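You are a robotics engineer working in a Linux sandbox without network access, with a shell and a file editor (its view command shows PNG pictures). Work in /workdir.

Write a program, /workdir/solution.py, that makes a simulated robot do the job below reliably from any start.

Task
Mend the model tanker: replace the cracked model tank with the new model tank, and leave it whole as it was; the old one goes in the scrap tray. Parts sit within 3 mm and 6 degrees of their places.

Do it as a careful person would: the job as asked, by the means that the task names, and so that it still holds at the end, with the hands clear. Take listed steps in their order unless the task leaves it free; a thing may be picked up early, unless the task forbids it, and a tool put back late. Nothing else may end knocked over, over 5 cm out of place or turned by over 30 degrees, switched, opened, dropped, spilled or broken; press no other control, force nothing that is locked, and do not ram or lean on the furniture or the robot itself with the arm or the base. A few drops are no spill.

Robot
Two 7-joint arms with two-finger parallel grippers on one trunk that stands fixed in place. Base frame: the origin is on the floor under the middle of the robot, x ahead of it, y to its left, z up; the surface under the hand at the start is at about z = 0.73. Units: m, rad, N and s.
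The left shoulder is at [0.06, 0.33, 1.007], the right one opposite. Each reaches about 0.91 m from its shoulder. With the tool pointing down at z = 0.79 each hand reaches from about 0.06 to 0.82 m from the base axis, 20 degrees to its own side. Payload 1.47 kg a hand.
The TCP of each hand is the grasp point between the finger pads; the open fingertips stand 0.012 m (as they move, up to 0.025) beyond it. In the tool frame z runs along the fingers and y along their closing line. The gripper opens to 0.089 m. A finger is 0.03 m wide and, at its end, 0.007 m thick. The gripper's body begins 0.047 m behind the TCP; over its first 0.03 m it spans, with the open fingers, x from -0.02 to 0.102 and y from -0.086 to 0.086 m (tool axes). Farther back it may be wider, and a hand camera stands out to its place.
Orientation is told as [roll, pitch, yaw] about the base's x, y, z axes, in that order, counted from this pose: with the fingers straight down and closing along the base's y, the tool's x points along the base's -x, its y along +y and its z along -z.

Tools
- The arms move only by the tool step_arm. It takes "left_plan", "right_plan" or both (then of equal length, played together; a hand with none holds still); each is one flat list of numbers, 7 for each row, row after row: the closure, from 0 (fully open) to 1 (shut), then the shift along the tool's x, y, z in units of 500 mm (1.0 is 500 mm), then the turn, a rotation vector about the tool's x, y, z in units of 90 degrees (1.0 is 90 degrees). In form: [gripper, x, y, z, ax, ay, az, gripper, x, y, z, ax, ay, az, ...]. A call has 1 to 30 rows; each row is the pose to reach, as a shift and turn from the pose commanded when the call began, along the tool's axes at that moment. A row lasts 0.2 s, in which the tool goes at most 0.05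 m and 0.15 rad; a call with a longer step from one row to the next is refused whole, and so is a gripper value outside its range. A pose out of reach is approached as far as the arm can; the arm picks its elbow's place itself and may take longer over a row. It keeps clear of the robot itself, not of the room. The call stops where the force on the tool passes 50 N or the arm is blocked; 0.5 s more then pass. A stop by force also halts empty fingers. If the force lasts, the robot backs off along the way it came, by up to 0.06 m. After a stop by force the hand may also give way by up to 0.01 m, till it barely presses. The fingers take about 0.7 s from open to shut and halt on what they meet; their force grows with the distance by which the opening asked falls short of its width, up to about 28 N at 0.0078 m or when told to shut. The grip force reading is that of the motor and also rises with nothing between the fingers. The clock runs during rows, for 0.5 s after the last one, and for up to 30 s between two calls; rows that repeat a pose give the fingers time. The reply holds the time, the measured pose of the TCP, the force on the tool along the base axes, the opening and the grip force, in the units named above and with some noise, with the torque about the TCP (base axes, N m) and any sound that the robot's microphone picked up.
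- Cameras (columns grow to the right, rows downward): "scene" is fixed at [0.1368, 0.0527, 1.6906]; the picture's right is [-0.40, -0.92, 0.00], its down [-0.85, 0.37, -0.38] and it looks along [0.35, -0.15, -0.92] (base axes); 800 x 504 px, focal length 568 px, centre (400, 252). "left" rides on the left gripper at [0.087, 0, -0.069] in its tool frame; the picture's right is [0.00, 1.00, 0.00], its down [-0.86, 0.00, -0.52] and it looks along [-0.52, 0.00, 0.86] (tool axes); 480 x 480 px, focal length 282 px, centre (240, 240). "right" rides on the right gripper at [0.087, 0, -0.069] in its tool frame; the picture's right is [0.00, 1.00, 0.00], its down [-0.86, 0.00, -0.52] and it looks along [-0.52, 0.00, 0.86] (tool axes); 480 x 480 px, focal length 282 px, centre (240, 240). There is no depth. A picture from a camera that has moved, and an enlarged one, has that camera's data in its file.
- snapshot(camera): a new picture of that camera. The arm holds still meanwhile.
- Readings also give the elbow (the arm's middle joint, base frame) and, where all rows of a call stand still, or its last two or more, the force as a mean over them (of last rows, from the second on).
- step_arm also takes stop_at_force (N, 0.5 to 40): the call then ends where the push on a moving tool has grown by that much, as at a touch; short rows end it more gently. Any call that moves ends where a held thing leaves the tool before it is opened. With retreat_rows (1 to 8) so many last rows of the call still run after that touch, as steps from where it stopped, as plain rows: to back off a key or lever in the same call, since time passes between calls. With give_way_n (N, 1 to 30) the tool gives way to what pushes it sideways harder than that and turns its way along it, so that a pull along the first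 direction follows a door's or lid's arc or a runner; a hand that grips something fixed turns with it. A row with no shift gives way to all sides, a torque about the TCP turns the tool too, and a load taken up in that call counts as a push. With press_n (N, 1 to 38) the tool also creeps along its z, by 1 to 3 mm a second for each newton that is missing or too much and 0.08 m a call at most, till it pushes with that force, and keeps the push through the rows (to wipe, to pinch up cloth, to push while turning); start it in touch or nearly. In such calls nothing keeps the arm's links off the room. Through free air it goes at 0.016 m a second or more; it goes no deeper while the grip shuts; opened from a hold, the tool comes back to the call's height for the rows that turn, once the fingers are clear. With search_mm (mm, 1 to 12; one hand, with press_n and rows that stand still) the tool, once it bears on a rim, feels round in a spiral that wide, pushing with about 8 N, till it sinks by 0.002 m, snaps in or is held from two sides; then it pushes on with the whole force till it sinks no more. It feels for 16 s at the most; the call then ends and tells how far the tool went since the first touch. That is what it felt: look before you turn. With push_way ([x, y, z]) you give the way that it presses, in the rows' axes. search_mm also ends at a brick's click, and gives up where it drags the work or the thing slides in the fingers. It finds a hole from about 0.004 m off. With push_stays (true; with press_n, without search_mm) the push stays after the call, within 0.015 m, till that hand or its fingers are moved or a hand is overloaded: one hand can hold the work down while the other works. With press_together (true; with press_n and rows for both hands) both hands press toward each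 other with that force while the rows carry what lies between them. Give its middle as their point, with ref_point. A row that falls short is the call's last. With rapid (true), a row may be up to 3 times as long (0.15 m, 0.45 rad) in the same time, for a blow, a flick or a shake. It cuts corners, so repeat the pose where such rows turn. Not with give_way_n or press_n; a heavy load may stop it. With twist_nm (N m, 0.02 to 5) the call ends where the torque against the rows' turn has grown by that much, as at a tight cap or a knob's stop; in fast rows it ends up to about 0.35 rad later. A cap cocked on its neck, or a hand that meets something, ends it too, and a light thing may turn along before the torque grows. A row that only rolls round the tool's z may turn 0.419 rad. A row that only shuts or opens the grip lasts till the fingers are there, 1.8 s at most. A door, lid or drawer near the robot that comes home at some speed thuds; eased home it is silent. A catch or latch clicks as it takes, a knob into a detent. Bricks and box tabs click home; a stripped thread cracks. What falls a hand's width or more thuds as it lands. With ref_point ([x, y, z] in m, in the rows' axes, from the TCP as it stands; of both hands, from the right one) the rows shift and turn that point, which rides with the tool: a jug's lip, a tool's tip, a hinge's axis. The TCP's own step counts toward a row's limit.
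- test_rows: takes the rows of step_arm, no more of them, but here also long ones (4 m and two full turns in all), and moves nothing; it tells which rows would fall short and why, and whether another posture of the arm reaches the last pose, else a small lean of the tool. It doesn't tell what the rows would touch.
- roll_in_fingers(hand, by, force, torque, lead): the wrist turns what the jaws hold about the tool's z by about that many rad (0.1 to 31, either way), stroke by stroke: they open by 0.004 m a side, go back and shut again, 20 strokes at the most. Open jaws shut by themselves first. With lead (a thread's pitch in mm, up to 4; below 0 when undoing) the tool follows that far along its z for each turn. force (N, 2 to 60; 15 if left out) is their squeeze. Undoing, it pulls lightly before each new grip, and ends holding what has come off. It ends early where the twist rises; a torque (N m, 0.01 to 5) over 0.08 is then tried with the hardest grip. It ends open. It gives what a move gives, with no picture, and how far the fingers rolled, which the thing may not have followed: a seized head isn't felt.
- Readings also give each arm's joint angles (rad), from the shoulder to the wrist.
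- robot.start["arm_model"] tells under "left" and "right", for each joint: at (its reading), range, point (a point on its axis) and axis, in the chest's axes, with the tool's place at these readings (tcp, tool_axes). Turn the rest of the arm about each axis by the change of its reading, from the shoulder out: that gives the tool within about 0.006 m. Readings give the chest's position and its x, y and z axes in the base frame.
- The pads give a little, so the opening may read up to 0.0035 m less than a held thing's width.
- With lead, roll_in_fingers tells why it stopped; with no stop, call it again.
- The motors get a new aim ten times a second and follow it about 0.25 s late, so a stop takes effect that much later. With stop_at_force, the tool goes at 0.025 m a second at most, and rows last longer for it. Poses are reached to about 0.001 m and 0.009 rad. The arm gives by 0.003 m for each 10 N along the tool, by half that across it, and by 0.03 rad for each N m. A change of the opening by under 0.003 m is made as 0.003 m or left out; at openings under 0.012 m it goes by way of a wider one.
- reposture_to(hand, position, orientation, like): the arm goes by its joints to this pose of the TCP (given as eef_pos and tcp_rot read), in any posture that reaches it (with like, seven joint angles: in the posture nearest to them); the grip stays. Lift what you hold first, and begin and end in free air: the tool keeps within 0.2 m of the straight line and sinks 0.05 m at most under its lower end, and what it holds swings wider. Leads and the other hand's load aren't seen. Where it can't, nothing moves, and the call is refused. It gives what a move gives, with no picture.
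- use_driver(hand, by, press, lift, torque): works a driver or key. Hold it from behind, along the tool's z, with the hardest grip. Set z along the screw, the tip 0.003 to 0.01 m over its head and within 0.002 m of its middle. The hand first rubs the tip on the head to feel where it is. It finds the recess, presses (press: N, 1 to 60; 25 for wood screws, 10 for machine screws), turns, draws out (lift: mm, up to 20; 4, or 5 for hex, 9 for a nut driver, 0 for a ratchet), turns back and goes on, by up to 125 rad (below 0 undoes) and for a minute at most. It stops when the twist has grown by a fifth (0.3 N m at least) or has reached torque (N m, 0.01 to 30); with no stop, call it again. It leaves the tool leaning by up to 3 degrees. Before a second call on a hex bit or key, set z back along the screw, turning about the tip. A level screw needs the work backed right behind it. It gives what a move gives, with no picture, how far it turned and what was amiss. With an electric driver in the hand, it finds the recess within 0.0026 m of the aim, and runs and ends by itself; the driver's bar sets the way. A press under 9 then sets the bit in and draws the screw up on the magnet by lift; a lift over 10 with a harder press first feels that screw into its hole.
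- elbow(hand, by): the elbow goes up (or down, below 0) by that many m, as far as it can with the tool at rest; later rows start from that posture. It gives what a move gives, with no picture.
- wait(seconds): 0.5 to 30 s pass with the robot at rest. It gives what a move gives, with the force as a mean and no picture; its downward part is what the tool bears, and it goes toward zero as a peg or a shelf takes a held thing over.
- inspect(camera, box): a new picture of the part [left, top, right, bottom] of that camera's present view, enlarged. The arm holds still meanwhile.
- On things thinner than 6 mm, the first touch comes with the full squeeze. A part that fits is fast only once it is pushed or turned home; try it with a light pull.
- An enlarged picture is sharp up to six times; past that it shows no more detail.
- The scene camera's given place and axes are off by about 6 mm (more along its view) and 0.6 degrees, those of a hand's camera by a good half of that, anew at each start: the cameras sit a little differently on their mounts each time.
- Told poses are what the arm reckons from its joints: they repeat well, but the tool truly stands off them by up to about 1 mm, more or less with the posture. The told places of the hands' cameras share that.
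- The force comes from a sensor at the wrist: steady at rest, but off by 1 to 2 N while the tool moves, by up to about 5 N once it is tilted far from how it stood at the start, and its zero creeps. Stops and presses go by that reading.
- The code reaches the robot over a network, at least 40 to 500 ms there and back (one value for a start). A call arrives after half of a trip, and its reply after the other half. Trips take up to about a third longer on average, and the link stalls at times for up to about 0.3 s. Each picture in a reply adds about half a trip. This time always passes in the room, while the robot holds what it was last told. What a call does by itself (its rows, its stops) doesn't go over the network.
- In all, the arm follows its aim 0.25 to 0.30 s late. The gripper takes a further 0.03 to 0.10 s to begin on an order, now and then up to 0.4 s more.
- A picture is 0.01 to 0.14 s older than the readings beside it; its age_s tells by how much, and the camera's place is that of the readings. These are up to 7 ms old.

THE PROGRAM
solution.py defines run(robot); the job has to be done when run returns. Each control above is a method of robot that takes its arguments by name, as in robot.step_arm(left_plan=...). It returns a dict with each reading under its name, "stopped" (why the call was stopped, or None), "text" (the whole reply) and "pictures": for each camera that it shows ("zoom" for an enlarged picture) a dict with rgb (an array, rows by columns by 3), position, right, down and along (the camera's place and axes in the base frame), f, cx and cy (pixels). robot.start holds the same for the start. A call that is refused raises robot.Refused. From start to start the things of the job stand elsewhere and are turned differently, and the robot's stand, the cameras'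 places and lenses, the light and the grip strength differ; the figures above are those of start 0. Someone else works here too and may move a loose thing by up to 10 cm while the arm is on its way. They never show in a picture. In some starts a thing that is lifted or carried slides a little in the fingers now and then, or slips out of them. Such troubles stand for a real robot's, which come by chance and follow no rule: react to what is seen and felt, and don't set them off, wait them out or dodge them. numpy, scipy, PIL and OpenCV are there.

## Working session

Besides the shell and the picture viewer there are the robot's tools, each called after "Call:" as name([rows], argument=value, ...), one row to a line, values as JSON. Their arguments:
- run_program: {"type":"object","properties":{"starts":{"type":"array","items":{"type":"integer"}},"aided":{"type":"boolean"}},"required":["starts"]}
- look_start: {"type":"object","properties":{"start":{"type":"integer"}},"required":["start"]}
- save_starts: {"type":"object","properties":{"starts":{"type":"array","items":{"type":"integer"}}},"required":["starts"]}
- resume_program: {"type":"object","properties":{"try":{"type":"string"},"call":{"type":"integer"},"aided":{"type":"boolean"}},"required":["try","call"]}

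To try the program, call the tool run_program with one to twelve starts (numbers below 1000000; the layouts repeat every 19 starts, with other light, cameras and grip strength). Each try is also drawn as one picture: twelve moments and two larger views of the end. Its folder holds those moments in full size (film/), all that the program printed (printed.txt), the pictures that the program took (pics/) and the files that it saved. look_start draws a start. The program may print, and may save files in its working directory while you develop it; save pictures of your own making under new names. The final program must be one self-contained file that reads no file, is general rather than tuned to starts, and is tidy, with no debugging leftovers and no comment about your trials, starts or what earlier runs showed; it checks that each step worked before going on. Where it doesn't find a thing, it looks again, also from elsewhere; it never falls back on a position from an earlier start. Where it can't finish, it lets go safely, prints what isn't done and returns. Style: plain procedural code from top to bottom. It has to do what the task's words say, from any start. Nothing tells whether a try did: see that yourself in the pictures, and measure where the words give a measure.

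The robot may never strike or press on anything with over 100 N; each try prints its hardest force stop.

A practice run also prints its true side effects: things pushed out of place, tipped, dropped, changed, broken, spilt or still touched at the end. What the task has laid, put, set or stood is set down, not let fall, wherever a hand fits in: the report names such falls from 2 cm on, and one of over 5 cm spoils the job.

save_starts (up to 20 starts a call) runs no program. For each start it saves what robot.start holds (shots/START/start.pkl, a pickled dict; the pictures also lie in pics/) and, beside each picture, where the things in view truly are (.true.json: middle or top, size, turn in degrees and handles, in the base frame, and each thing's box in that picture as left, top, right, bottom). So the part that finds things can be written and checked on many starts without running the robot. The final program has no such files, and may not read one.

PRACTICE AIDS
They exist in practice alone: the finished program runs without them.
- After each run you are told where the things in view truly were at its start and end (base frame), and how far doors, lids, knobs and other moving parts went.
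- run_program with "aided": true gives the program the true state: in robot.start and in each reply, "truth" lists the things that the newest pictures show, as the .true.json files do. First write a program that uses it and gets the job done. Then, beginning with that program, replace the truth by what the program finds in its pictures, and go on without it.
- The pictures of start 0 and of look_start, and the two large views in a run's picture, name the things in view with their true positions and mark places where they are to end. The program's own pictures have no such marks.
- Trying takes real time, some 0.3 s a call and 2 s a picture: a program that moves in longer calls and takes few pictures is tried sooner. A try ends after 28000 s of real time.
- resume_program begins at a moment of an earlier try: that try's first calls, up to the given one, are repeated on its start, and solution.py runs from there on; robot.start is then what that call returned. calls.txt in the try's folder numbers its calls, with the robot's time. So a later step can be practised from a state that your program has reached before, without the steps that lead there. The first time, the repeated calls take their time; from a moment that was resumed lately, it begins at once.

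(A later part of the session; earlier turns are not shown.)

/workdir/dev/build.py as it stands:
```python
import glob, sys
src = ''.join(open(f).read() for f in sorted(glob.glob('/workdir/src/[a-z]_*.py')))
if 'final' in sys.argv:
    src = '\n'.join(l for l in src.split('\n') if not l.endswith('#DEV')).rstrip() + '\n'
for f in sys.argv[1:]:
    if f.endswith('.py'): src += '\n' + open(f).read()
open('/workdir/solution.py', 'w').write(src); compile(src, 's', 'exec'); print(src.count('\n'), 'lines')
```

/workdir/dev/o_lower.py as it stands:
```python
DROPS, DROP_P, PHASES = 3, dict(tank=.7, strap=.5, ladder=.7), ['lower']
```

Call:
run_program(starts=[65,66,67,68,69,70], aided=true)

```text
start 65: the program ran to its end; ended at 440 s after 249 calls; force stops 1, the hardest at 50 N; side effects: none; picture: runs/039_start65/film.png
truly, at the start (base frame, m): model tanker chassis middle [0.526, -0.15, 0.79], turned -102.0 degrees; new model tank middle [0.578, 0.125, 0.765], turned -148.0 degrees; tanker ladder middle [0.522, -0.168, 0.842], turned -102.0 degrees; model tank strap middle [0.53, -0.133, 0.814], turned -102.0 degrees; model tank strap middle [0.514, -0.203, 0.814], turned -102.0 degrees; cracked model tank middle [0.522, -0.168, 0.81], turned -102.0 degrees; scrap tin top [0.563, -0.402, 0.743], turned -87.0 degrees; tanker project board middle [0.559, -0.142, 0.739], turned -87.0 degrees; scrap tray middle [0.563, -0.402, 0.751], turned -87.0 degrees
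truly, at the end (base frame, m): model tanker chassis middle [0.522, -0.152, 0.79], turned -104.0 degrees; new model tank middle [0.518, -0.17, 0.81], turned 76.0 degrees; tanker ladder middle [0.518, -0.17, 0.842], turned -104.0 degrees; model tank strap middle [0.527, -0.135, 0.814], turned -104.0 degrees; model tank strap middle [0.509, -0.205, 0.814], turned -104.0 degrees; cracked model tank middle [0.565, -0.403, 0.769], turned 93.0 degrees; scrap tin top [0.563, -0.402, 0.743], turned -87.0 degrees; scrap tray middle [0.563, -0.402, 0.751], turned -87.0 degrees; tanker project board middle [0.559, -0.142, 0.739], turned -87.0 degrees; tanker leaflet middle [0.878, -0.14, 0.863], turned -82.0 degrees
Trouble: stopped in row 2 (left hand): the force on the tool passed its limit at 50 N (the readings are from after the stop); the commanded pose is now the measured one
Trouble: the left hand fell short of its aim
The tanker is mended.

start 66: the program crashed; ended at 184 s after 94 calls; force stops 0; side effects: tank new is still touched; picture: runs/039_start66/film.png
truly, at the start (base frame, m): model tanker chassis middle [0.506, -0.042, 0.79], turned -99.0 degrees; new model tank middle [0.498, 0.213, 0.765], turned -118.0 degrees; tanker ladder middle [0.503, -0.06, 0.842], turned -99.0 degrees; model tank strap middle [0.509, -0.024, 0.814], turned -99.0 degrees; model tank strap middle [0.497, -0.095, 0.814], turned -99.0 degrees; cracked model tank middle [0.503, -0.06, 0.81], turned -99.0 degrees; scrap tin top [0.534, -0.292, 0.743], turned -86.0 degrees; scrap tray middle [0.534, -0.292, 0.751], turned -86.0 degrees; tanker project board middle [0.524, -0.032, 0.739], turned -86.0 degrees
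truly, at the end (base frame, m): model tanker chassis middle [0.504, -0.041, 0.79], turned -99.0 degrees; new model tank middle [0.501, -0.058, 0.866], turned -99.0 degrees; tanker ladder middle [0.608, -0.098, 0.744], turned -99.0 degrees; model tank strap middle [0.609, 0.117, 0.769], turned -144.0 degrees; model tank strap middle [0.417, 0.07, 0.769], turned 171.0 degrees; cracked model tank middle [0.532, -0.29, 0.769], turned -86.0 degrees; scrap tin top [0.534, -0.292, 0.743], turned -86.0 degrees; tanker project board middle [0.524, -0.032, 0.739], turned -86.0 degrees; scrap tray middle [0.534, -0.292, 0.751], turned -86.0 degrees; tanker leaflet middle [0.837, -0.043, 0.863], turned -90.0 degrees
Traceback (most recent call last):
  File "solution.py", line 1703, in run
    set_down(job, part.on, go_home)
    ~~~~~~~~^^^^^^^^^^^^^^^^^^^^^^^
  File "solution.py", line 1632, in set_down
    fit_in(job, arm, goal)
    ~~~~~~^^^^^^^^^^^^^^^^
  File "solution.py", line 1594, in fit_in
    if move(job.robot, arm, above, pace=5, stop_at_force=6):
       ~~~~^^^^^^^^^^^^^^^^^^^^^^^^^^^^^^^^^^^^^^^^^^^^^^^^
  File "solution.py", line 683, in move
    return play(robot, arm, poses, **options)
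  File "solution.py", line 662, in play
    reply = robot.step_arm(**{arm.name + '_plan': np.concatenate(rows).tolist()}, **options)
  File "solution.py", line 1731, in call
    (key, p), = k.items(); p = np.reshape(p, (-1, 7)); i = DEV.rng.integers(max(1, len(p) - 1)); p = p[:i + 3].copy(); p[i:, 0] = max(0, 1 - (part.on.grasp.width + 6) / 89)  #DEV
    ^^^^^^^^^
ValueError: too many values to unpack (expected 1)

start 67: the program crashed; ended at 218 s after 117 calls; force stops 0; side effects: tank new is still touched; picture: runs/039_start67/film.png
truly, at the start (base frame, m): model tanker chassis middle [0.527, 0.009, 0.79], turned -89.0 degrees; new model tank middle [0.458, 0.228, 0.765], turned -53.0 degrees; tanker ladder middle [0.527, -0.009, 0.842], turned -89.0 degrees; model tank strap middle [0.527, 0.027, 0.814], turned -89.0 degrees; model tank strap middle [0.528, -0.045, 0.814], turned -89.0 degrees; cracked model tank middle [0.527, -0.009, 0.81], turned -89.0 degrees; scrap tin top [0.452, -0.233, 0.743], turned -91.0 degrees; tanker project board middle [0.467, 0.027, 0.739], turned -91.0 degrees; scrap tray middle [0.452, -0.233, 0.751], turned -91.0 degrees; tanker leaflet middle [0.787, 0.116, 0.863], turned -87.0 degrees
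truly, at the end (base frame, m): model tanker chassis middle [0.527, 0.009, 0.79], turned -89.0 degrees; new model tank middle [0.527, -0.009, 0.866], turned -89.0 degrees; tanker ladder middle [0.392, -0.003, 0.744], turned -89.0 degrees; model tank strap middle [0.392, 0.118, 0.769], turned 91.0 degrees; model tank strap middle [0.56, -0.219, 0.769], turned 1.0 degrees; cracked model tank middle [0.452, -0.233, 0.769], turned 89.0 degrees; tanker project board middle [0.467, 0.027, 0.739], turned -91.0 degrees; scrap tray middle [0.452, -0.233, 0.751], turned -91.0 degrees; tanker leaflet middle [0.787, 0.116, 0.863], turned -87.0 degrees
Traceback (most recent call last):
  File "solution.py", line 1703, in run
    set_down(job, part.on, go_home)
    ~~~~~~~~^^^^^^^^^^^^^^^^^^^^^^^
  File "solution.py", line 1632, in set_down
    fit_in(job, arm, goal)
    ~~~~~~^^^^^^^^^^^^^^^^
  File "solution.py", line 1594, in fit_in
    if move(job.robot, arm, above, pace=5, stop_at_force=6):
       ~~~~^^^^^^^^^^^^^^^^^^^^^^^^^^^^^^^^^^^^^^^^^^^^^^^^
  File "solution.py", line 683, in move
    return play(robot, arm, poses, **options)
  File "solution.py", line 662, in play
    reply = robot.step_arm(**{arm.name + '_plan': np.concatenate(rows).tolist()}, **options)
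  File "solution.py", line 1731, in call
    (key, p), = k.items(); p = np.reshape(p, (-1, 7)); i = DEV.rng.integers(max(1, len(p) - 1)); p = p[:i + 3].copy(); p[i:, 0] = max(0, 1 - (part.on.grasp.width + 6) / 89)  #DEV
    ^^^^^^^^^
ValueError: too many values to unpack (expected 1)

start 68: the program crashed; ended at 424 s after 245 calls; force stops 0; side effects: tanker ladder is still touched; picture: runs/039_start68/film.png
truly, at the start (base frame, m): model tanker chassis middle [0.61, 0.026, 0.79], turned -100.0 degrees; new model tank middle [0.534, 0.32, 0.765], turned -115.0 degrees; tanker ladder middle [0.607, 0.008, 0.842], turned -100.0 degrees; model tank strap middle [0.613, 0.043, 0.814], turned -100.0 degrees; model tank strap middle [0.6, -0.028, 0.814], turned -100.0 degrees; cracked model tank middle [0.607, 0.008, 0.81], turned -100.0 degrees; scrap tin top [0.563, -0.246, 0.743], turned -88.0 degrees; scrap tray middle [0.563, -0.246, 0.751], turned -88.0 degrees; tanker project board middle [0.563, 0.014, 0.739], turned -88.0 degrees
truly, at the end (base frame, m): model tanker chassis middle [0.611, 0.026, 0.79], turned -99.0 degrees; new model tank middle [0.608, 0.008, 0.81], turned 81.0 degrees; tanker ladder middle [0.608, 0.008, 0.898], turned -99.0 degrees; model tank strap middle [0.614, 0.043, 0.814], turned -99.0 degrees; model tank strap middle [0.602, -0.028, 0.814], turned -99.0 degrees; cracked model tank middle [0.566, -0.245, 0.769], turned 92.0 degrees; scrap tin top [0.563, -0.246, 0.743], turned -88.0 degrees; tanker project board middle [0.564, 0.014, 0.739], turned -88.0 degrees; tanker leaflet middle [0.889, -0.012, 0.863], turned -88.0 degrees; scrap tray middle [0.563, -0.246, 0.751], turned -88.0 degrees
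Traceback (most recent call last):
  File "solution.py", line 1703, in run
    set_down(job, part.on, go_home)
    ~~~~~~~~^^^^^^^^^^^^^^^^^^^^^^^
  File "solution.py", line 1632, in set_down
    fit_in(job, arm, goal)
    ~~~~~~^^^^^^^^^^^^^^^^
  File "solution.py", line 1594, in fit_in
    if move(job.robot, arm, above, pace=5, stop_at_force=6):
       ~~~~^^^^^^^^^^^^^^^^^^^^^^^^^^^^^^^^^^^^^^^^^^^^^^^^
  File "solution.py", line 683, in move
    return play(robot, arm, poses, **options)
  File "solution.py", line 662, in play
    reply = robot.step_arm(**{arm.name + '_plan': np.concatenate(rows).tolist()}, **options)
  File "solution.py", line 1731, in call
    (key, p), = k.items(); p = np.reshape(p, (-1, 7)); i = DEV.rng.integers(max(1, len(p) - 1)); p = p[:i + 3].copy(); p[i:, 0] = max(0, 1 - (part.on.grasp.width + 6) / 89)  #DEV
    ^^^^^^^^^
ValueError: too many values to unpack (expected 1)

start 69: the program crashed; ended at 250 s after 128 calls; force stops 0; side effects: tank new is still touched; picture: runs/039_start69/film.png
truly, at the start (base frame, m): model tanker chassis middle [0.715, -0.144, 0.79], turned -86.0 degrees; new model tank middle [0.741, 0.169, 0.766], turned -15.0 degrees; tanker ladder middle [0.716, -0.161, 0.842], turned -86.0 degrees; model tank strap middle [0.713, -0.126, 0.814], turned -86.0 degrees; model tank strap middle [0.719, -0.197, 0.814], turned -86.0 degrees; cracked model tank middle [0.716, -0.161, 0.81], turned -86.0 degrees; scrap tin top [0.692, -0.384, 0.743], turned -90.0 degrees; scrap tray middle [0.692, -0.384, 0.751], turned -90.0 degrees
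truly, at the end (base frame, m): model tanker chassis middle [0.715, -0.143, 0.79], turned -86.0 degrees; new model tank middle [0.716, -0.161, 0.866], turned 95.0 degrees; tanker ladder middle [0.608, -0.17, 0.744], turned -86.0 degrees; model tank strap middle [0.584, -0.313, 0.769], turned 5.0 degrees; model tank strap middle [0.608, 0.047, 0.769], turned 4.0 degrees; cracked model tank middle [0.692, -0.381, 0.769], turned 90.0 degrees; scrap tin top [0.692, -0.384, 0.743], turned -90.0 degrees; tanker project board middle [0.703, -0.124, 0.739], turned -90.0 degrees; scrap tray middle [0.692, -0.384, 0.751], turned -90.0 degrees; tanker leaflet middle [1.0, -0.048, 0.863], turned -84.0 degrees
Traceback (most recent call last):
  File "solution.py", line 1703, in run
    set_down(job, part.on, go_home)
    ~~~~~~~~^^^^^^^^^^^^^^^^^^^^^^^
  File "solution.py", line 1632, in set_down
    fit_in(job, arm, goal)
    ~~~~~~^^^^^^^^^^^^^^^^
  File "solution.py", line 1594, in fit_in
    if move(job.robot, arm, above, pace=5, stop_at_force=6):
       ~~~~^^^^^^^^^^^^^^^^^^^^^^^^^^^^^^^^^^^^^^^^^^^^^^^^
  File "solution.py", line 683, in move
    return play(robot, arm, poses, **options)
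  File "solution.py", line 662, in play
    reply = robot.step_arm(**{arm.name + '_plan': np.concatenate(rows).tolist()}, **options)
  File "solution.py", line 1731, in call
    (key, p), = k.items(); p = np.reshape(p, (-1, 7)); i = DEV.rng.integers(max(1, len(p) - 1)); p = p[:i + 3].copy(); p[i:, 0] = max(0, 1 - (part.on.grasp.width + 6) / 89)  #DEV
    ^^^^^^^^^
ValueError: too many values to unpack (expected 1)

start 70: the program crashed; ended at 261 s after 116 calls; force stops 0; side effects: tank new is still touched; picture: runs/039_start70/film.png
truly, at the start (base frame, m): model tanker chassis middle [0.542, -0.014, 0.79], turned -91.0 degrees; new model tank middle [0.52, 0.199, 0.765], turned 60.0 degrees; tanker ladder middle [0.542, -0.032, 0.842], turned -91.0 degrees; model tank strap middle [0.542, 0.004, 0.814], turned -91.0 degrees; model tank strap middle [0.542, -0.068, 0.814], turned -91.0 degrees; cracked model tank middle [0.542, -0.032, 0.81], turned -91.0 degrees; scrap tin top [0.51, -0.304, 0.743], turned -92.0 degrees; tanker project board middle [0.53, -0.044, 0.739], turned -92.0 degrees; scrap tray middle [0.51, -0.304, 0.751], turned -92.0 degrees; tanker leaflet middle [0.836, 0.134, 0.863], turned -95.0 degrees
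truly, at the end (base frame, m): model tanker chassis middle [0.543, -0.014, 0.79], turned -91.0 degrees; new model tank middle [0.543, -0.031, 0.866], turned -90.0 degrees; tanker ladder middle [0.439, -0.027, 0.744], turned 89.0 degrees; model tank strap middle [0.632, -0.003, 0.769], turned 180.0 degrees; model tank strap middle [0.631, -0.218, 0.769], turned -1.0 degrees; cracked model tank middle [0.511, -0.303, 0.769], turned 88.0 degrees; scrap tin top [0.51, -0.304, 0.743], turned -92.0 degrees; tanker project board middle [0.53, -0.044, 0.739], turned -92.0 degrees; scrap tray middle [0.51, -0.304, 0.751], turned -92.0 degrees; tanker leaflet middle [0.836, 0.134, 0.863], turned -95.0 degrees
Traceback (most recent call last):
  File "solution.py", line 1703, in run
    set_down(job, part.on, go_home)
    ~~~~~~~~^^^^^^^^^^^^^^^^^^^^^^^
  File "solution.py", line 1632, in set_down
    fit_in(job, arm, goal)
    ~~~~~~^^^^^^^^^^^^^^^^
  File "solution.py", line 1594, in fit_in
    if move(job.robot, arm, above, pace=5, stop_at_force=6):
       ~~~~^^^^^^^^^^^^^^^^^^^^^^^^^^^^^^^^^^^^^^^^^^^^^^^^
  File "solution.py", line 683, in move
    return play(robot, arm, poses, **options)
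  File "solution.py", line 662, in play
    reply = robot.step_arm(**{arm.name + '_plan': np.concatenate(rows).tolist()}, **options)
  File "solution.py", line 1731, in call
    (key, p), = k.items(); p = np.reshape(p, (-1, 7)); i = DEV.rng.integers(max(1, len(p) - 1)); p = p[:i + 3].copy(); p[i:, 0] = max(0, 1 - (part.on.grasp.width + 6) / 89)  #DEV
    ^^^^^^^^^
ValueError: too many values to unpack (expected 1)
```

```bash
cd /workdir; sed -i "s/(key, p), = k.items();/key, p = next(iter(k.items()));/" src/z_dev.py; dev/sum.sh 039_start65; n=$(grep -n "passed its limit" runs/039_start65/log.txt | head -1 | cut -d: -f1); sed -n "$((n-45)),$((n+25))p" runs/039_start65/log.txt | grep -v judge | cut -c1-190
```

```text
== 039_start65

 17.8 ladder False R.0 p9:-0.4 R.0 st-0.9 pk 
 53.4 rear strap False R.0 <pop> <snap> p4.5:-5.0 BR p6:-11.6 p10:-16.3 <pop> !! stopped in row 2 (left hand): the force on the tool passed its limit at 50 N (the readings are from after the stop); the commanded pose is now the measu !! the left hand fell short of its aim 
 114.5 rear strap False R.1 p4.5:-0.5 p9:-0.4 R.2 st-1.6 {rear s0.47} pk 
 153.5 front strap False R.3 p4.5:-5.8 BR p6:-12.6 p10:-18.1 <pop> p14:0.0 R.3 st-0.6 pk 
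 217.7 cracked tank True R.0 p9:-0.5 R.0 st0.9 OK -2.8 -2.0 0.5 
 247.1 new tank True R.2 p9:0.1 R.2 d-0.0 OK 0.4 0.5 -0.1 
 286.0 front strap True R.0 p9:0.0 R.0 d0.6 <snap> P24.4 OK 0.3 0.1 0.1 
 338.9 rear strap True R.0 p9:-0.3 R.0 d1.4 <snap> P15.3 OK 0.3 -0.2 0.9 
 387.0 ladder True R.0 p9:-0.5 R.0 d0.5 OK -0.2 0.4 0.6 END
  42.2       c22 right [ 656.2 -217.9  826.6] off [ 0.1 -0.  -0.5] F [-0.6, -0.4, -0.3] open 28.1 elb -0.2729 q3 -0.15  
  42.2 view 6 c23
  42.2 hold ladder [0.86] [-0.11 -0.01  0.23  0.01  0.21  0.04]
  48.8       c24 right [ 655.8 -217.8  771.4] off [-0.3  0.1 -0.4] F [-0.1, -0.3, -0.3] open 28.1 elb -0.2691 q3 -0.14  
  50.9       c25 right [ 655.8 -218.   765.9] off [-0.3 -0.1 11.1] F [-0.5, -0.5, 0.6] open 28.1 elb -0.269 q3 -0.13  stopped in row 8 (right hand): touch
  50.9 stand True dz -0.9
  52.1       c26 right [ 655.8 -218.   765.8] off [ 0.   0.  -0.1] F [-0.5, -0.6, -0.2] open 46.0 elb -0.268 q3 -0.13  
  53.4       c27 right [ 655.8 -218.4  825.6] off [-0.4 -0.3 -0.3] F [-0.4, -0.3, -0.6] open 46.0 elb -0.2741 q3 -0.14  
  53.4 view 7 c28
  53.4 locate ladder 0.87 [ 655.9 -218.1  738.6 -102.5    0. ] ERR [-0.1 -0.1 -0.5] yaw 0.5 tilt 0
  53.4 parked ladder None
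  53.4 ==== rear strap False
  53.4 plan rear strap 9.6 right tilt 0.00 0.00 w 62 c 0 cam 1.0 to [656.  -50.  739.2 -12.3   0. ] None stretch [417, 589]
  59.8       c29 right [ 519.2 -202.7  889.2] off [-0.7  0.6 -1.2] F [0.0, -0.1, -0.4] open 80.2 elb -0.286 q3 -0.64  
  60.6       c30 right [ 514.  -202.3  892.6] off [-0.2  0.3 -0.5] F [-0.5, -0.2, -0.2] open 80.2 elb -0.2911 q3 -0.64  
  60.6 view 8 c31
  60.6 locate chassis 0.71 [ 521.3 -169.   738.9 -102.4    0.1] ERR [-0.8 -1.4  0.3] yaw -0.4 tilt 0
  60.6 locate rear strap 0.64 [ 513.6 -204.1  783.7 -102.6    0.1] ERR [-0.4 -1.  -0.6] yaw -0.6 tilt 0
  61.9       c32 right [ 512.7 -204.   877.7] off [-1.   0.  -0.3] F [-0.4, 0.1, -0.5] open 80.2 elb -0.2849 q3 -0.64  
  64.3       c33 right [ 513.1 -203.5  832.3] off [-0.5  0.5 -0.7] F [0.1, -0.3, 0.0] open 80.2 elb -0.2641 q3 -0.60  
  66.1       c34 right [ 513.9 -203.4  833.1] off [0.3 0.6 0.1] F [0.2, -0.3, 2.4] open 62.3 elb -0.2629 q3 -0.61 ['heard: pop'] 
  67.5       c35 right [ 512.8 -203.6  834.6] off [-0.8  0.4 -2.9] F [0.0, 0.2, -5.0] open 62.3 elb -0.2638 q3 -0.61 ['heard: snap'] 
  67.5    pull 4.5 F [0.0, 0.2, -5.0] ['snap']
  68.9       c36 right [ 513.7 -204.2  833.3] off [ 0.1 -0.2  0.3] F [-2.8, -2.5, 0.4] open 62.3 elb -0.2638 q3 -0.60  
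  68.9 brace 27.12506516359795 [539.4 -86.8 864.   77.6 157.1] [-84.  -0. 125.]
  72.5       c37 left [539.6 -27.7 913. ] off [ 0.2 -0.9 -1. ] F [-0.4, -0.3, -0.7] open 0.0 elb 0.2909 q3 0.52  
  74.7       c38 left [538.8 -87.4 894.4] off [-0.6 -0.6  0.4] F [-0.5, -0.2, -0.4] open 0.0 elb 0.2669 q3 0.52  
  75.9       c39 left [539.1 -87.  874.2] off [-0.3 -0.2  0.2] F [-0.2, -0.2, -0.1] open 0.0 elb 0.2651 q3 0.52  
  78.3       c40 left [539.5 -86.9 865.2] off [ 0.1 -0.1  8.2] F [-0.7, -0.2, 0.3] open 0.0 elb 0.264 q3 0.51  stopped in row 9 (left hand): touch
  78.3 touch True dz 1.2 F [-0.7, -0.2, 0.3]
  79.3       c41 left [539.5 -87.  865.1] off [ 0.1 -0.1  2.9] F [-1.6, 2.1, 4.5] open 0.0 elb 0.264 q3 0.51  
  80.3       c42 left [539.5 -87.  865.1] off [ 0.6 -0.9  5.9] F [-2.1, 1.4, 8.2] open 0.0 elb 0.264 q3 0.51  
  81.3       c43 left [539.4 -86.9 865. ] off [ 1.2 -1.4  8.8] F [-2.3, 1.4, 11.8] open 0.0 elb 0.264 q3 0.51  
  82.4       c44 left [539.3 -86.9 865. ] off [ 1.8 -2.  11.8] F [-2.7, 1.7, 15.6] open 0.0 elb 0.264 q3 0.51  
  83.4       c45 left [539.2 -86.8 865. ] off [ 2.5 -2.6 14.4] F [-2.3, 1.5, 17.7] open 0.0 elb 0.265 q3 0.51  
  84.4       c46 left [539.2 -86.9 865. ] off [ 3.1 -3.2 15.7] F [-3.4, 2.5, 20.8] open 0.0 elb 0.265 q3 0.51  
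  86.0       c47 right [ 512.5 -203.8  833.3] off [-1.1  0.2 -5.7] F [5.5, 2.1, -11.6] open 62.3 elb -0.2641 q3 -0.61  
  86.0    pull 6 F [5.5, 2.1, -11.6] ['snap']
  87.2       c48 right [ 512.  -202.7  835.2] off [-1.6  1.3 -7.8] F [5.7, 3.3, -16.3] open 62.3 elb -0.2639 q3 -0.61  
  87.2    pull 10 F [5.7, 3.3, -16.3] ['snap']
  88.2       c49 right [ 512.1 -203.   837.3] off [-1.5  1.  -9.7] F [0.0, -0.1, -0.6] open 62.3 elb -0.2658 q3 -0.61 ['heard: pop'] stopped in row 2 (left hand): the force on the tool passe
  89.2       c50 right [ 512.  -202.9  837.3] off [-0.1  0.1  0. ] F [0.1, -0.1, -0.3] open 80.6 elb -0.2658 q3 -0.61  
  90.4       c51 right [ 512.1 -203.7  897.3] off [-0.1 -0.7  0. ] F [-0.2, 0.1, -0.3] open 80.6 elb -0.292 q3 -0.63  
  90.4 TROUBLE stopped in row 2 (left hand): the force on the tool passed its limit at 50 N (the readings are from after the stop); the commanded pose is now the measured one
  93.4       c52 left [538.  -85.9 924.9] off [ 2.  -2.3 15.6] F [-0.3, -0.2, -0.3] open 0.0 elb 0.269 q3 0.52  
  93.4 TROUBLE the left hand fell short of its aim
  96.5       c53 right [ 512.1 -203.5  957.2] off [-0.2 -0.4 -0.1] F [-0.3, -0.2, 0.0] open 80.6 elb -0.3111 q3 -0.62  
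  97.3       c54 left [537.7 -85.6 938.4] off [-0.3  0.3 -0.7] F [-0.4, -0.4, -0.4] open 0.0 elb 0.2703 q3 0.52  
 100.5       c55 left [ 329.6  399.5 1057. ] off [-0.4 -0.5  0. ] F [0.0, 0.1, 0.0] open 0.0 elb 0.2952 q3 -0.01  
 104.7       c56 left [ 529.8   87.8 1039.6] off [-0.2 -0.2 -0.4] F [-0.8, -0.6, -0.7] open 0.0 elb 0.3119 q3 -0.07  
 106.1       c57 left [ 529.7   88.  1040. ] off [-0.3  0.   0. ] F [-0.5, -0.6, -0.5] open 88.9 elb 0.313 q3 -0.07  
 108.3       c58 right [ 500.2 -309.6 1059.6] off [ 0.2  0.4 -0.4] F [-0.1, 0.0, 0.0] open 80.6 elb -0.329 q3 0.01  
 113.5       c59 right [ 530.1 -372.2 1040.1] off [ 0.1 -0.2  0.1] F [-0.2, 0.9, -0.3] open 80.6 elb -0.3439 q3 -0.54  
 114.5       c60 right [ 529.9 -372.1 1039.8] off [-0.1 -0.1 -0.2] F [-0.2, 1.1, -0.2] open 88.9 elb -0.3439 q3 -0.54  
 114.5 view 9 c61
 114.5 view 10 c62
 114.5 board 0.69 [ 560. -142.] 3.0
 114.5 locate chassis 0.58 [ 520.1 -168.3  740.6 -103.     0.1] ERR [0.2 0.2 2. ] yaw 0.0 tilt 0
```

```bash
cd /workdir; echo braces $(cat runs/0[23]*/log.txt | grep -c ' brace '); grep -l "passed its limit" runs/*/log.txt; for d in runs/0[23]*; do grep -A40 ' brace ' $d/log.txt | grep -E "pull|brace" | awk -v d=$(basename $d) '/brace/{if(s)print s; s=d" "$(NF-2)$(NF-1)} /pull/{s=s" "$3":"$7} END{if(s)print s}'; done 2>/dev/null | sed 's/[][]//g' | awk '!seen[$0]++' | tail -70
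```

```text
braces 37
runs/039_start65/log.txt
020_start16 -38.-0. 6:-0.3 10:-0.1 14:-0.3
020_start16 -84.0. 6:-0.2 10:0.0 14:-0.2
020_start6 -38.-0. 6:-8.6 10:-12.8 14:0.0
020_start6 -90.-0. 6:-7.1 10:0.1 14:0.3
021_start1 -84.0. 6:-8.0 10:0.2 14:0.3
023_start5 38.0. 6:0.0 10:0.3 14:0.1
024_start1 -84.-0. 6:-0.4 10:-0.2 14:-1.2
024_start10 -84.0. 6:-0.1 10:-1.7 14:-2.2
025_start1 -84.0. 6:-0.2 10:-1.1 14:-1.0
025_start15 38.0. 6:-0.3 10:-0.5 14:-0.5
025_start7 -38.-0. 6:-10.1 10:-14.7 14:0.1
026_start20 -84.-0. 6:-0.1 10:-0.6 14:0.1
026_start22 38.0. 6:-0.3 10:-0.4 14:-0.3
026_start24 38.-0. 6:0.0 10:-0.5 14:-0.7
026_start26 -84.0. 6:-0.1 10:-0.4 14:-0.8
026_start29 -84.-0. 6:-11.0 10:-1.5 14:-1.3
026_start31 -90.-0. 6:0.0 10:0.0 14:0.0
029_start34 38.0. 6:-0.7 10:-0.8 14:-0.7
031_start34 80.0. 6:-0.1 10:-0.2 14:0.1
033_start35 80.-0. 6:-11.4 10:0.6 14:0.4
033_start40 80.0. 6:0.1 10:-0.7 14:-0.1
033_start43 80.0. 6:-0.1 10:0.1 14:-0.2
035_start38 74.0. 6:-14.9 10:-0.3 14:-0.3
036_start47 80.0. 6:-0.5 10:-0.2 14:0.0
036_start49 80.0. 6:-0.8 10:-0.4 14:-0.3
036_start50 -90.-1. 6:-0.5 10:-0.5 14:-0.3
036_start51 80.0. 6:-0.5 10:-0.3 14:-0.4
037_start57 74.0. 6:-0.4 10:-0.1 14:-0.1
037_start59 80.0. 6:-1.1 10:-1.4 14:-1.0
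037_start60 74.0. 6:-0.2 10:-0.1 14:-0.1
038_start62 80.0. 6:-0.3 10:-0.3 14:-0.1
039_start65 -84.-0. 6:-11.6 10:-16.3
039_start65 -90.0. 6:-12.6 10:-18.1 14:0.0
039_start67 38.0. 6:-0.6 10:-0.2 14:-0.4
039_start68 80.0. 6:-8.3 10:0.0 14:-0.3
039_start69 -90.-1. 6:-0.6 10:-0.7 14:-0.7
039_start70 80.0. 6:-0.2 10:-0.5 14:-0.6
```

```bash
cd /workdir; cat runs/0[23]*/log.txt | grep '   press' | sed 's/.*F \[//; s/\]//' | awk '{printf "%d ", $3}' | tr ' ' '\n' | sort -n | uniq -c | awk '{printf "%s:%s ", $2, $1}'; echo; sed -n 44,50p runs/039_start65/calls.txt | cut -c1-150
cat > solution.py <<'E'
import numpy as np
def run(robot):
    def go(rows, tag):
        r = robot.step_arm(right_plan=[float(v) for row in rows for v in row])
        print(tag, np.round(np.array(r['right_eef_pos']) * 1000, 1), r['right_wrist_force'], r['right_ft_torque'], 'L', r['left_wrist_force'], [l for l in r['text'].splitlines() if l.startswith('heard')], r['stopped'])
    def row(z=0, ax=0, ay=0, az=0): return [1, 0, 0, -z / 500, ax / 1.5708, ay / 1.5708, az / 1.5708]
    go([row(1.5), row(3), row(4.5)], 'up')
    for a in (.02, .04, .06):
        go([row(0, a / 2), row(0, a)], f'roll {a}')
        go([row(0, -a), row(0, -2 * a)], f'roll {-a}')
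        go([row(0, a)], 'back')
    for a in (.03, .06):
        go([row(0, 0, a / 2), row(0, 0, a)], f'pitch {a}')
        go([row(0, 0, -a), row(0, 0, -2 * a)], f'pitch {-a}')
        go([row(0, 0, a)], 'back')
E
```

```text
11:1 12:3 13:2 14:4 15:14 16:14 17:5 18:7 19:7 20:10 21:7 22:3 23:6 24:6 25:4 26:6 27:6 28:4 29:5 30:5 
44 82.4 s step_arm
45 83.4 s step_arm
46 84.4 s step_arm
47 86.0 s step_arm
48 87.2 s step_arm
49 88.2 s step_arm
50 89.2 s step_arm
```

Call:
resume_program(try="039_start65", call=46, aided=true)

```text
start 65: the program ran to its end; ended at 100 s after 16 calls; force stops 0; side effects: tanker chassis is still touched; tank strap is still touched; picture: runs/040_start65/film.png
truly, at the start (base frame, m): model tanker chassis middle [0.526, -0.15, 0.79], turned -102.0 degrees; new model tank middle [0.578, 0.125, 0.765], turned -148.0 degrees; tanker ladder middle [0.522, -0.168, 0.842], turned -102.0 degrees; model tank strap middle [0.53, -0.133, 0.814], turned -102.0 degrees; model tank strap middle [0.514, -0.203, 0.814], turned -102.0 degrees; cracked model tank middle [0.522, -0.168, 0.81], turned -102.0 degrees; scrap tin top [0.563, -0.402, 0.743], turned -87.0 degrees; tanker project board middle [0.559, -0.142, 0.739], turned -87.0 degrees; scrap tray middle [0.563, -0.402, 0.751], turned -87.0 degrees
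truly, at the end (base frame, m): model tanker chassis middle [0.525, -0.151, 0.792], turned -103.0 degrees; new model tank middle [0.578, 0.125, 0.765], turned -148.0 degrees; tanker ladder middle [0.656, -0.218, 0.744], turned -103.0 degrees; model tank strap middle [0.529, -0.134, 0.815], turned -103.0 degrees; model tank strap middle [0.514, -0.204, 0.816], turned -103.0 degrees; cracked model tank middle [0.521, -0.169, 0.811], turned -103.0 degrees; scrap tin top [0.563, -0.402, 0.743], turned -87.0 degrees; tanker project board middle [0.559, -0.142, 0.739], turned -87.0 degrees; scrap tray middle [0.563, -0.402, 0.751], turned -87.0 degrees; tanker leaflet middle [0.878, -0.14, 0.863], turned -82.0 degrees
up [ 513.5 -204.   833. ] [5.5, 0.4, -9.0] [0.16, -0.09, 0.0] L [-4.0, 2.8, 21.2] [] None
roll 0.02 [ 511.7 -204.1  832.8] [1.2, -0.4, -7.4] [0.36, 0.74, -0.35] L [-4.0, 1.7, 20.8] [] None
roll -0.02 [ 513.4 -204.1  833.7] [0.8, -0.3, -10.2] [-0.23, -0.44, 0.0] L [-3.1, 1.2, 20.9] [] None
back [ 513.  -203.9  833.8] [0.7, -1.0, -11.5] [-0.36, -0.04, 0.0] L [-3.9, 2.3, 21.4] [] None
roll 0.04 [ 512.5 -204.2  834.2] [1.1, -1.4, -10.1] [0.13, 0.98, -0.02] L [-4.8, 2.4, 21.7] [] None
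roll -0.04 [ 514.8 -204.1  835.3] [0.7, -1.6, -10.5] [-0.27, -0.74, -0.05] L [-1.2, 0.6, 21.0] [] None
back [ 513.1 -203.9  834.4] [0.8, -1.2, -11.4] [-0.22, -0.19, 0.02] L [-3.8, 2.0, 21.4] [] None
roll 0.06 [ 511.9 -204.   834.4] [0.7, -3.2, -9.5] [0.22, 1.16, 0.04] L [-5.1, 2.6, 22.0] [] None
roll -0.06 [ 515.  -204.2  835.7] [0.7, -2.6, -9.7] [-0.34, -0.96, -0.23] L [0.1, -0.2, 21.3] [] None
back [ 512.9 -204.   834.3] [-0.9, -2.9, -9.1] [0.04, 0.03, -0.05] L [-3.3, 1.6, 20.9] [] None
pitch 0.03 [ 513.5 -203.8  835.4] [-1.0, -0.7, -8.4] [0.48, -0.09, 0.02] L [-3.9, 2.7, 21.7] [] None
pitch -0.03 [ 513.3 -205.1  833.1] [0.3, -1.9, -11.2] [-0.52, 0.12, 0.02] L [-2.9, 0.3, 20.4] [] None
back [ 513.3 -204.4  834.8] [-0.3, -1.9, -9.9] [-0.02, -0.01, 0.02] L [-3.5, 1.5, 21.0] [] None
pitch 0.06 [ 513.7 -203.3  835.5] [0.6, 1.9, -9.5] [0.53, -0.14, -0.02] L [-3.8, 1.9, 21.6] [] None
pitch -0.06 [ 513.3 -205.7  833.6] [0.8, -2.9, -10.7] [-0.44, 0.0, 0.0] L [-2.9, 0.0, 20.2] [] None
back [ 513.5 -204.2  835.5] [-0.5, -1.5, -7.2] [0.52, -0.01, 0.04] L [-3.4, 1.6, 21.0] [] None
```

```bash
cd /workdir; python dev/build.py dev/o_lower.py
```

```text
1763 lines
```

Call:
run_program(starts=[66,67,68,69,70], aided=true)

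```text
start 66: the program ran to its end; ended at 1100 s after 478 calls; force stops 0; side effects: none; picture: runs/041_start66/film.png
truly, at the start (base frame, m): model tanker chassis middle [0.506, -0.042, 0.79], turned -99.0 degrees; new model tank middle [0.498, 0.213, 0.765], turned -118.0 degrees; tanker ladder middle [0.503, -0.06, 0.842], turned -99.0 degrees; model tank strap middle [0.509, -0.024, 0.814], turned -99.0 degrees; model tank strap middle [0.497, -0.095, 0.814], turned -99.0 degrees; cracked model tank middle [0.503, -0.06, 0.81], turned -99.0 degrees; scrap tin top [0.534, -0.292, 0.743], turned -86.0 degrees; scrap tray middle [0.534, -0.292, 0.751], turned -86.0 degrees; tanker project board middle [0.524, -0.032, 0.739], turned -86.0 degrees
truly, at the end (base frame, m): model tanker chassis middle [0.505, -0.041, 0.79], turned -99.0 degrees; new model tank middle [0.502, -0.059, 0.81], turned 81.0 degrees; tanker ladder middle [0.609, -0.099, 0.744], turned -99.0 degrees; model tank strap middle [0.508, -0.024, 0.814], turned 81.0 degrees; model tank strap middle [0.843, -0.452, 0.737], turned 176.0 degrees; cracked model tank middle [0.535, -0.289, 0.769], turned -86.0 degrees; scrap tin top [0.534, -0.292, 0.743], turned -86.0 degrees; scrap tray middle [0.534, -0.292, 0.751], turned -86.0 degrees; tanker project board middle [0.525, -0.032, 0.739], turned -86.0 degrees
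Trouble: the new tank slipped out of the fingers
Trouble: the front strap slipped out of the fingers
Trouble: the left hand fell short of its aim
Trouble: the rear strap slipped out of the fingers
Trouble: not found: rear strap
Trouble: not found: rear strap
Trouble: not found: rear strap
Trouble: no hand can get at the rear strap
Trouble: no hand can get at the rear strap
Trouble: no hand can get at the rear strap
Trouble: no hand can get at the rear strap
Trouble: no hand can get at the rear strap
Not in place: rear strap, ladder

start 67: the program ran to its end; ended at 1164 s after 419 calls; force stops 0; side effects: tank new broken; picture: runs/041_start67/film.png
truly, at the start (base frame, m): model tanker chassis middle [0.527, 0.009, 0.79], turned -89.0 degrees; new model tank middle [0.458, 0.228, 0.765], turned -53.0 degrees; tanker ladder middle [0.527, -0.009, 0.842], turned -89.0 degrees; model tank strap middle [0.527, 0.027, 0.814], turned -89.0 degrees; model tank strap middle [0.528, -0.045, 0.814], turned -89.0 degrees; cracked model tank middle [0.527, -0.009, 0.81], turned -89.0 degrees; scrap tin top [0.452, -0.233, 0.743], turned -91.0 degrees; tanker project board middle [0.467, 0.027, 0.739], turned -91.0 degrees; scrap tray middle [0.452, -0.233, 0.751], turned -91.0 degrees; tanker leaflet middle [0.787, 0.116, 0.863], turned -87.0 degrees
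truly, at the end (base frame, m): model tanker chassis middle [0.527, 0.008, 0.79], turned -89.0 degrees; tanker ladder middle [0.392, -0.003, 0.744], turned -89.0 degrees; model tank strap middle [0.392, 0.118, 0.769], turned 91.0 degrees; model tank strap middle [0.559, -0.218, 0.769], turned 1.0 degrees; cracked model tank middle [0.451, -0.233, 0.769], turned 89.0 degrees; scrap tray middle [0.452, -0.233, 0.751], turned -91.0 degrees
Trouble: the new tank slipped out of the fingers
Trouble: not found: new tank
Trouble: not found: new tank
Trouble: not found: new tank
Trouble: not found: new tank
Trouble: not found: new tank
Trouble: not found: new tank
Trouble: not found: new tank
Trouble: not found: new tank
Trouble: not found: new tank
Trouble: not found: new tank
Trouble: not found: new tank
Not in place: new tank, front strap, rear strap, ladder

start 68: the program ran to its end; ended at 502 s after 263 calls; force stops 0; side effects: none; picture: runs/041_start68/film.png
truly, at the start (base frame, m): model tanker chassis middle [0.61, 0.026, 0.79], turned -100.0 degrees; new model tank middle [0.534, 0.32, 0.765], turned -115.0 degrees; tanker ladder middle [0.607, 0.008, 0.842], turned -100.0 degrees; model tank strap middle [0.613, 0.043, 0.814], turned -100.0 degrees; model tank strap middle [0.6, -0.028, 0.814], turned -100.0 degrees; cracked model tank middle [0.607, 0.008, 0.81], turned -100.0 degrees; scrap tin top [0.563, -0.246, 0.743], turned -88.0 degrees; scrap tray middle [0.563, -0.246, 0.751], turned -88.0 degrees; tanker project board middle [0.563, 0.014, 0.739], turned -88.0 degrees
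truly, at the end (base frame, m): model tanker chassis middle [0.609, 0.027, 0.79], turned -100.0 degrees; new model tank middle [0.606, 0.009, 0.81], turned 80.0 degrees; tanker ladder middle [0.606, 0.009, 0.842], turned -100.0 degrees; model tank strap middle [0.612, 0.044, 0.814], turned -100.0 degrees; model tank strap middle [0.6, -0.027, 0.814], turned -100.0 degrees; cracked model tank middle [0.564, -0.247, 0.769], turned 93.0 degrees; scrap tin top [0.563, -0.246, 0.743], turned -88.0 degrees; scrap tray middle [0.563, -0.246, 0.751], turned -88.0 degrees; tanker project board middle [0.564, 0.014, 0.739], turned -88.0 degrees; tanker leaflet middle [0.889, -0.012, 0.863], turned -88.0 degrees
Trouble: the ladder slipped out of the fingers
The tanker is mended.

start 69: the program ran to its end; ended at 709 s after 313 calls; force stops 0; side effects: none; picture: runs/041_start69/film.png
truly, at the start (base frame, m): model tanker chassis middle [0.715, -0.144, 0.79], turned -86.0 degrees; new model tank middle [0.741, 0.169, 0.766], turned -15.0 degrees; tanker ladder middle [0.716, -0.161, 0.842], turned -86.0 degrees; model tank strap middle [0.713, -0.126, 0.814], turned -86.0 degrees; model tank strap middle [0.719, -0.197, 0.814], turned -86.0 degrees; cracked model tank middle [0.716, -0.161, 0.81], turned -86.0 degrees; scrap tin top [0.692, -0.384, 0.743], turned -90.0 degrees; scrap tray middle [0.692, -0.384, 0.751], turned -90.0 degrees
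truly, at the end (base frame, m): model tanker chassis middle [0.715, -0.143, 0.79], turned -85.0 degrees; new model tank middle [0.716, -0.16, 0.81], turned 95.0 degrees; tanker ladder middle [0.608, -0.172, 0.744], turned -86.0 degrees; model tank strap middle [0.584, -0.313, 0.769], turned 5.0 degrees; model tank strap middle [0.607, 0.046, 0.769], turned 4.0 degrees; cracked model tank middle [0.689, -0.384, 0.769], turned -91.0 degrees; scrap tin top [0.692, -0.384, 0.743], turned -90.0 degrees; scrap tray middle [0.692, -0.384, 0.751], turned -90.0 degrees; tanker project board middle [0.703, -0.124, 0.739], turned -90.0 degrees
Trouble: the new tank slipped out of the fingers
Trouble: the fingers did not close on the new tank
Trouble: the fingers did not close on the new tank
Trouble: the fingers did not close on the new tank
Trouble: the fingers did not close on the new tank
Trouble: the fingers did not close on the new tank
Trouble: the fingers did not close on the new tank
Trouble: the fingers did not close on the new tank
Trouble: the fingers did not close on the new tank
Trouble: the fingers did not close on the new tank
Trouble: the fingers did not close on the new tank
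Trouble: the fingers did not close on the new tank
Not in place: new tank, front strap, rear strap, ladder

start 70: the program ran to its end; ended at 852 s after 366 calls; force stops 0; side effects: none; picture: runs/041_start70/film.png
truly, at the start (base frame, m): model tanker chassis middle [0.542, -0.014, 0.79], turned -91.0 degrees; new model tank middle [0.52, 0.199, 0.765], turned 60.0 degrees; tanker ladder middle [0.542, -0.032, 0.842], turned -91.0 degrees; model tank strap middle [0.542, 0.004, 0.814], turned -91.0 degrees; model tank strap middle [0.542, -0.068, 0.814], turned -91.0 degrees; cracked model tank middle [0.542, -0.032, 0.81], turned -91.0 degrees; scrap tin top [0.51, -0.304, 0.743], turned -92.0 degrees; tanker project board middle [0.53, -0.044, 0.739], turned -92.0 degrees; scrap tray middle [0.51, -0.304, 0.751], turned -92.0 degrees; tanker leaflet middle [0.836, 0.134, 0.863], turned -95.0 degrees
truly, at the end (base frame, m): model tanker chassis middle [0.544, -0.014, 0.79], turned -90.0 degrees; new model tank middle [0.545, -0.032, 0.81], turned -90.0 degrees; tanker ladder middle [0.545, -0.031, 0.842], turned -90.0 degrees; model tank strap middle [0.544, 0.004, 0.814], turned -90.0 degrees; model tank strap middle [0.544, -0.068, 0.814], turned -90.0 degrees; cracked model tank middle [0.508, -0.303, 0.769], turned -92.0 degrees; scrap tin top [0.51, -0.304, 0.743], turned -92.0 degrees; scrap tray middle [0.51, -0.304, 0.751], turned -92.0 degrees; tanker leaflet middle [0.836, 0.134, 0.863], turned -95.0 degrees; tanker project board middle [0.53, -0.044, 0.739], turned -92.0 degrees
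Trouble: the new tank slipped out of the fingers
Trouble: the front strap slipped out of the fingers
Trouble: the rear strap slipped out of the fingers
The tanker is mended.
```

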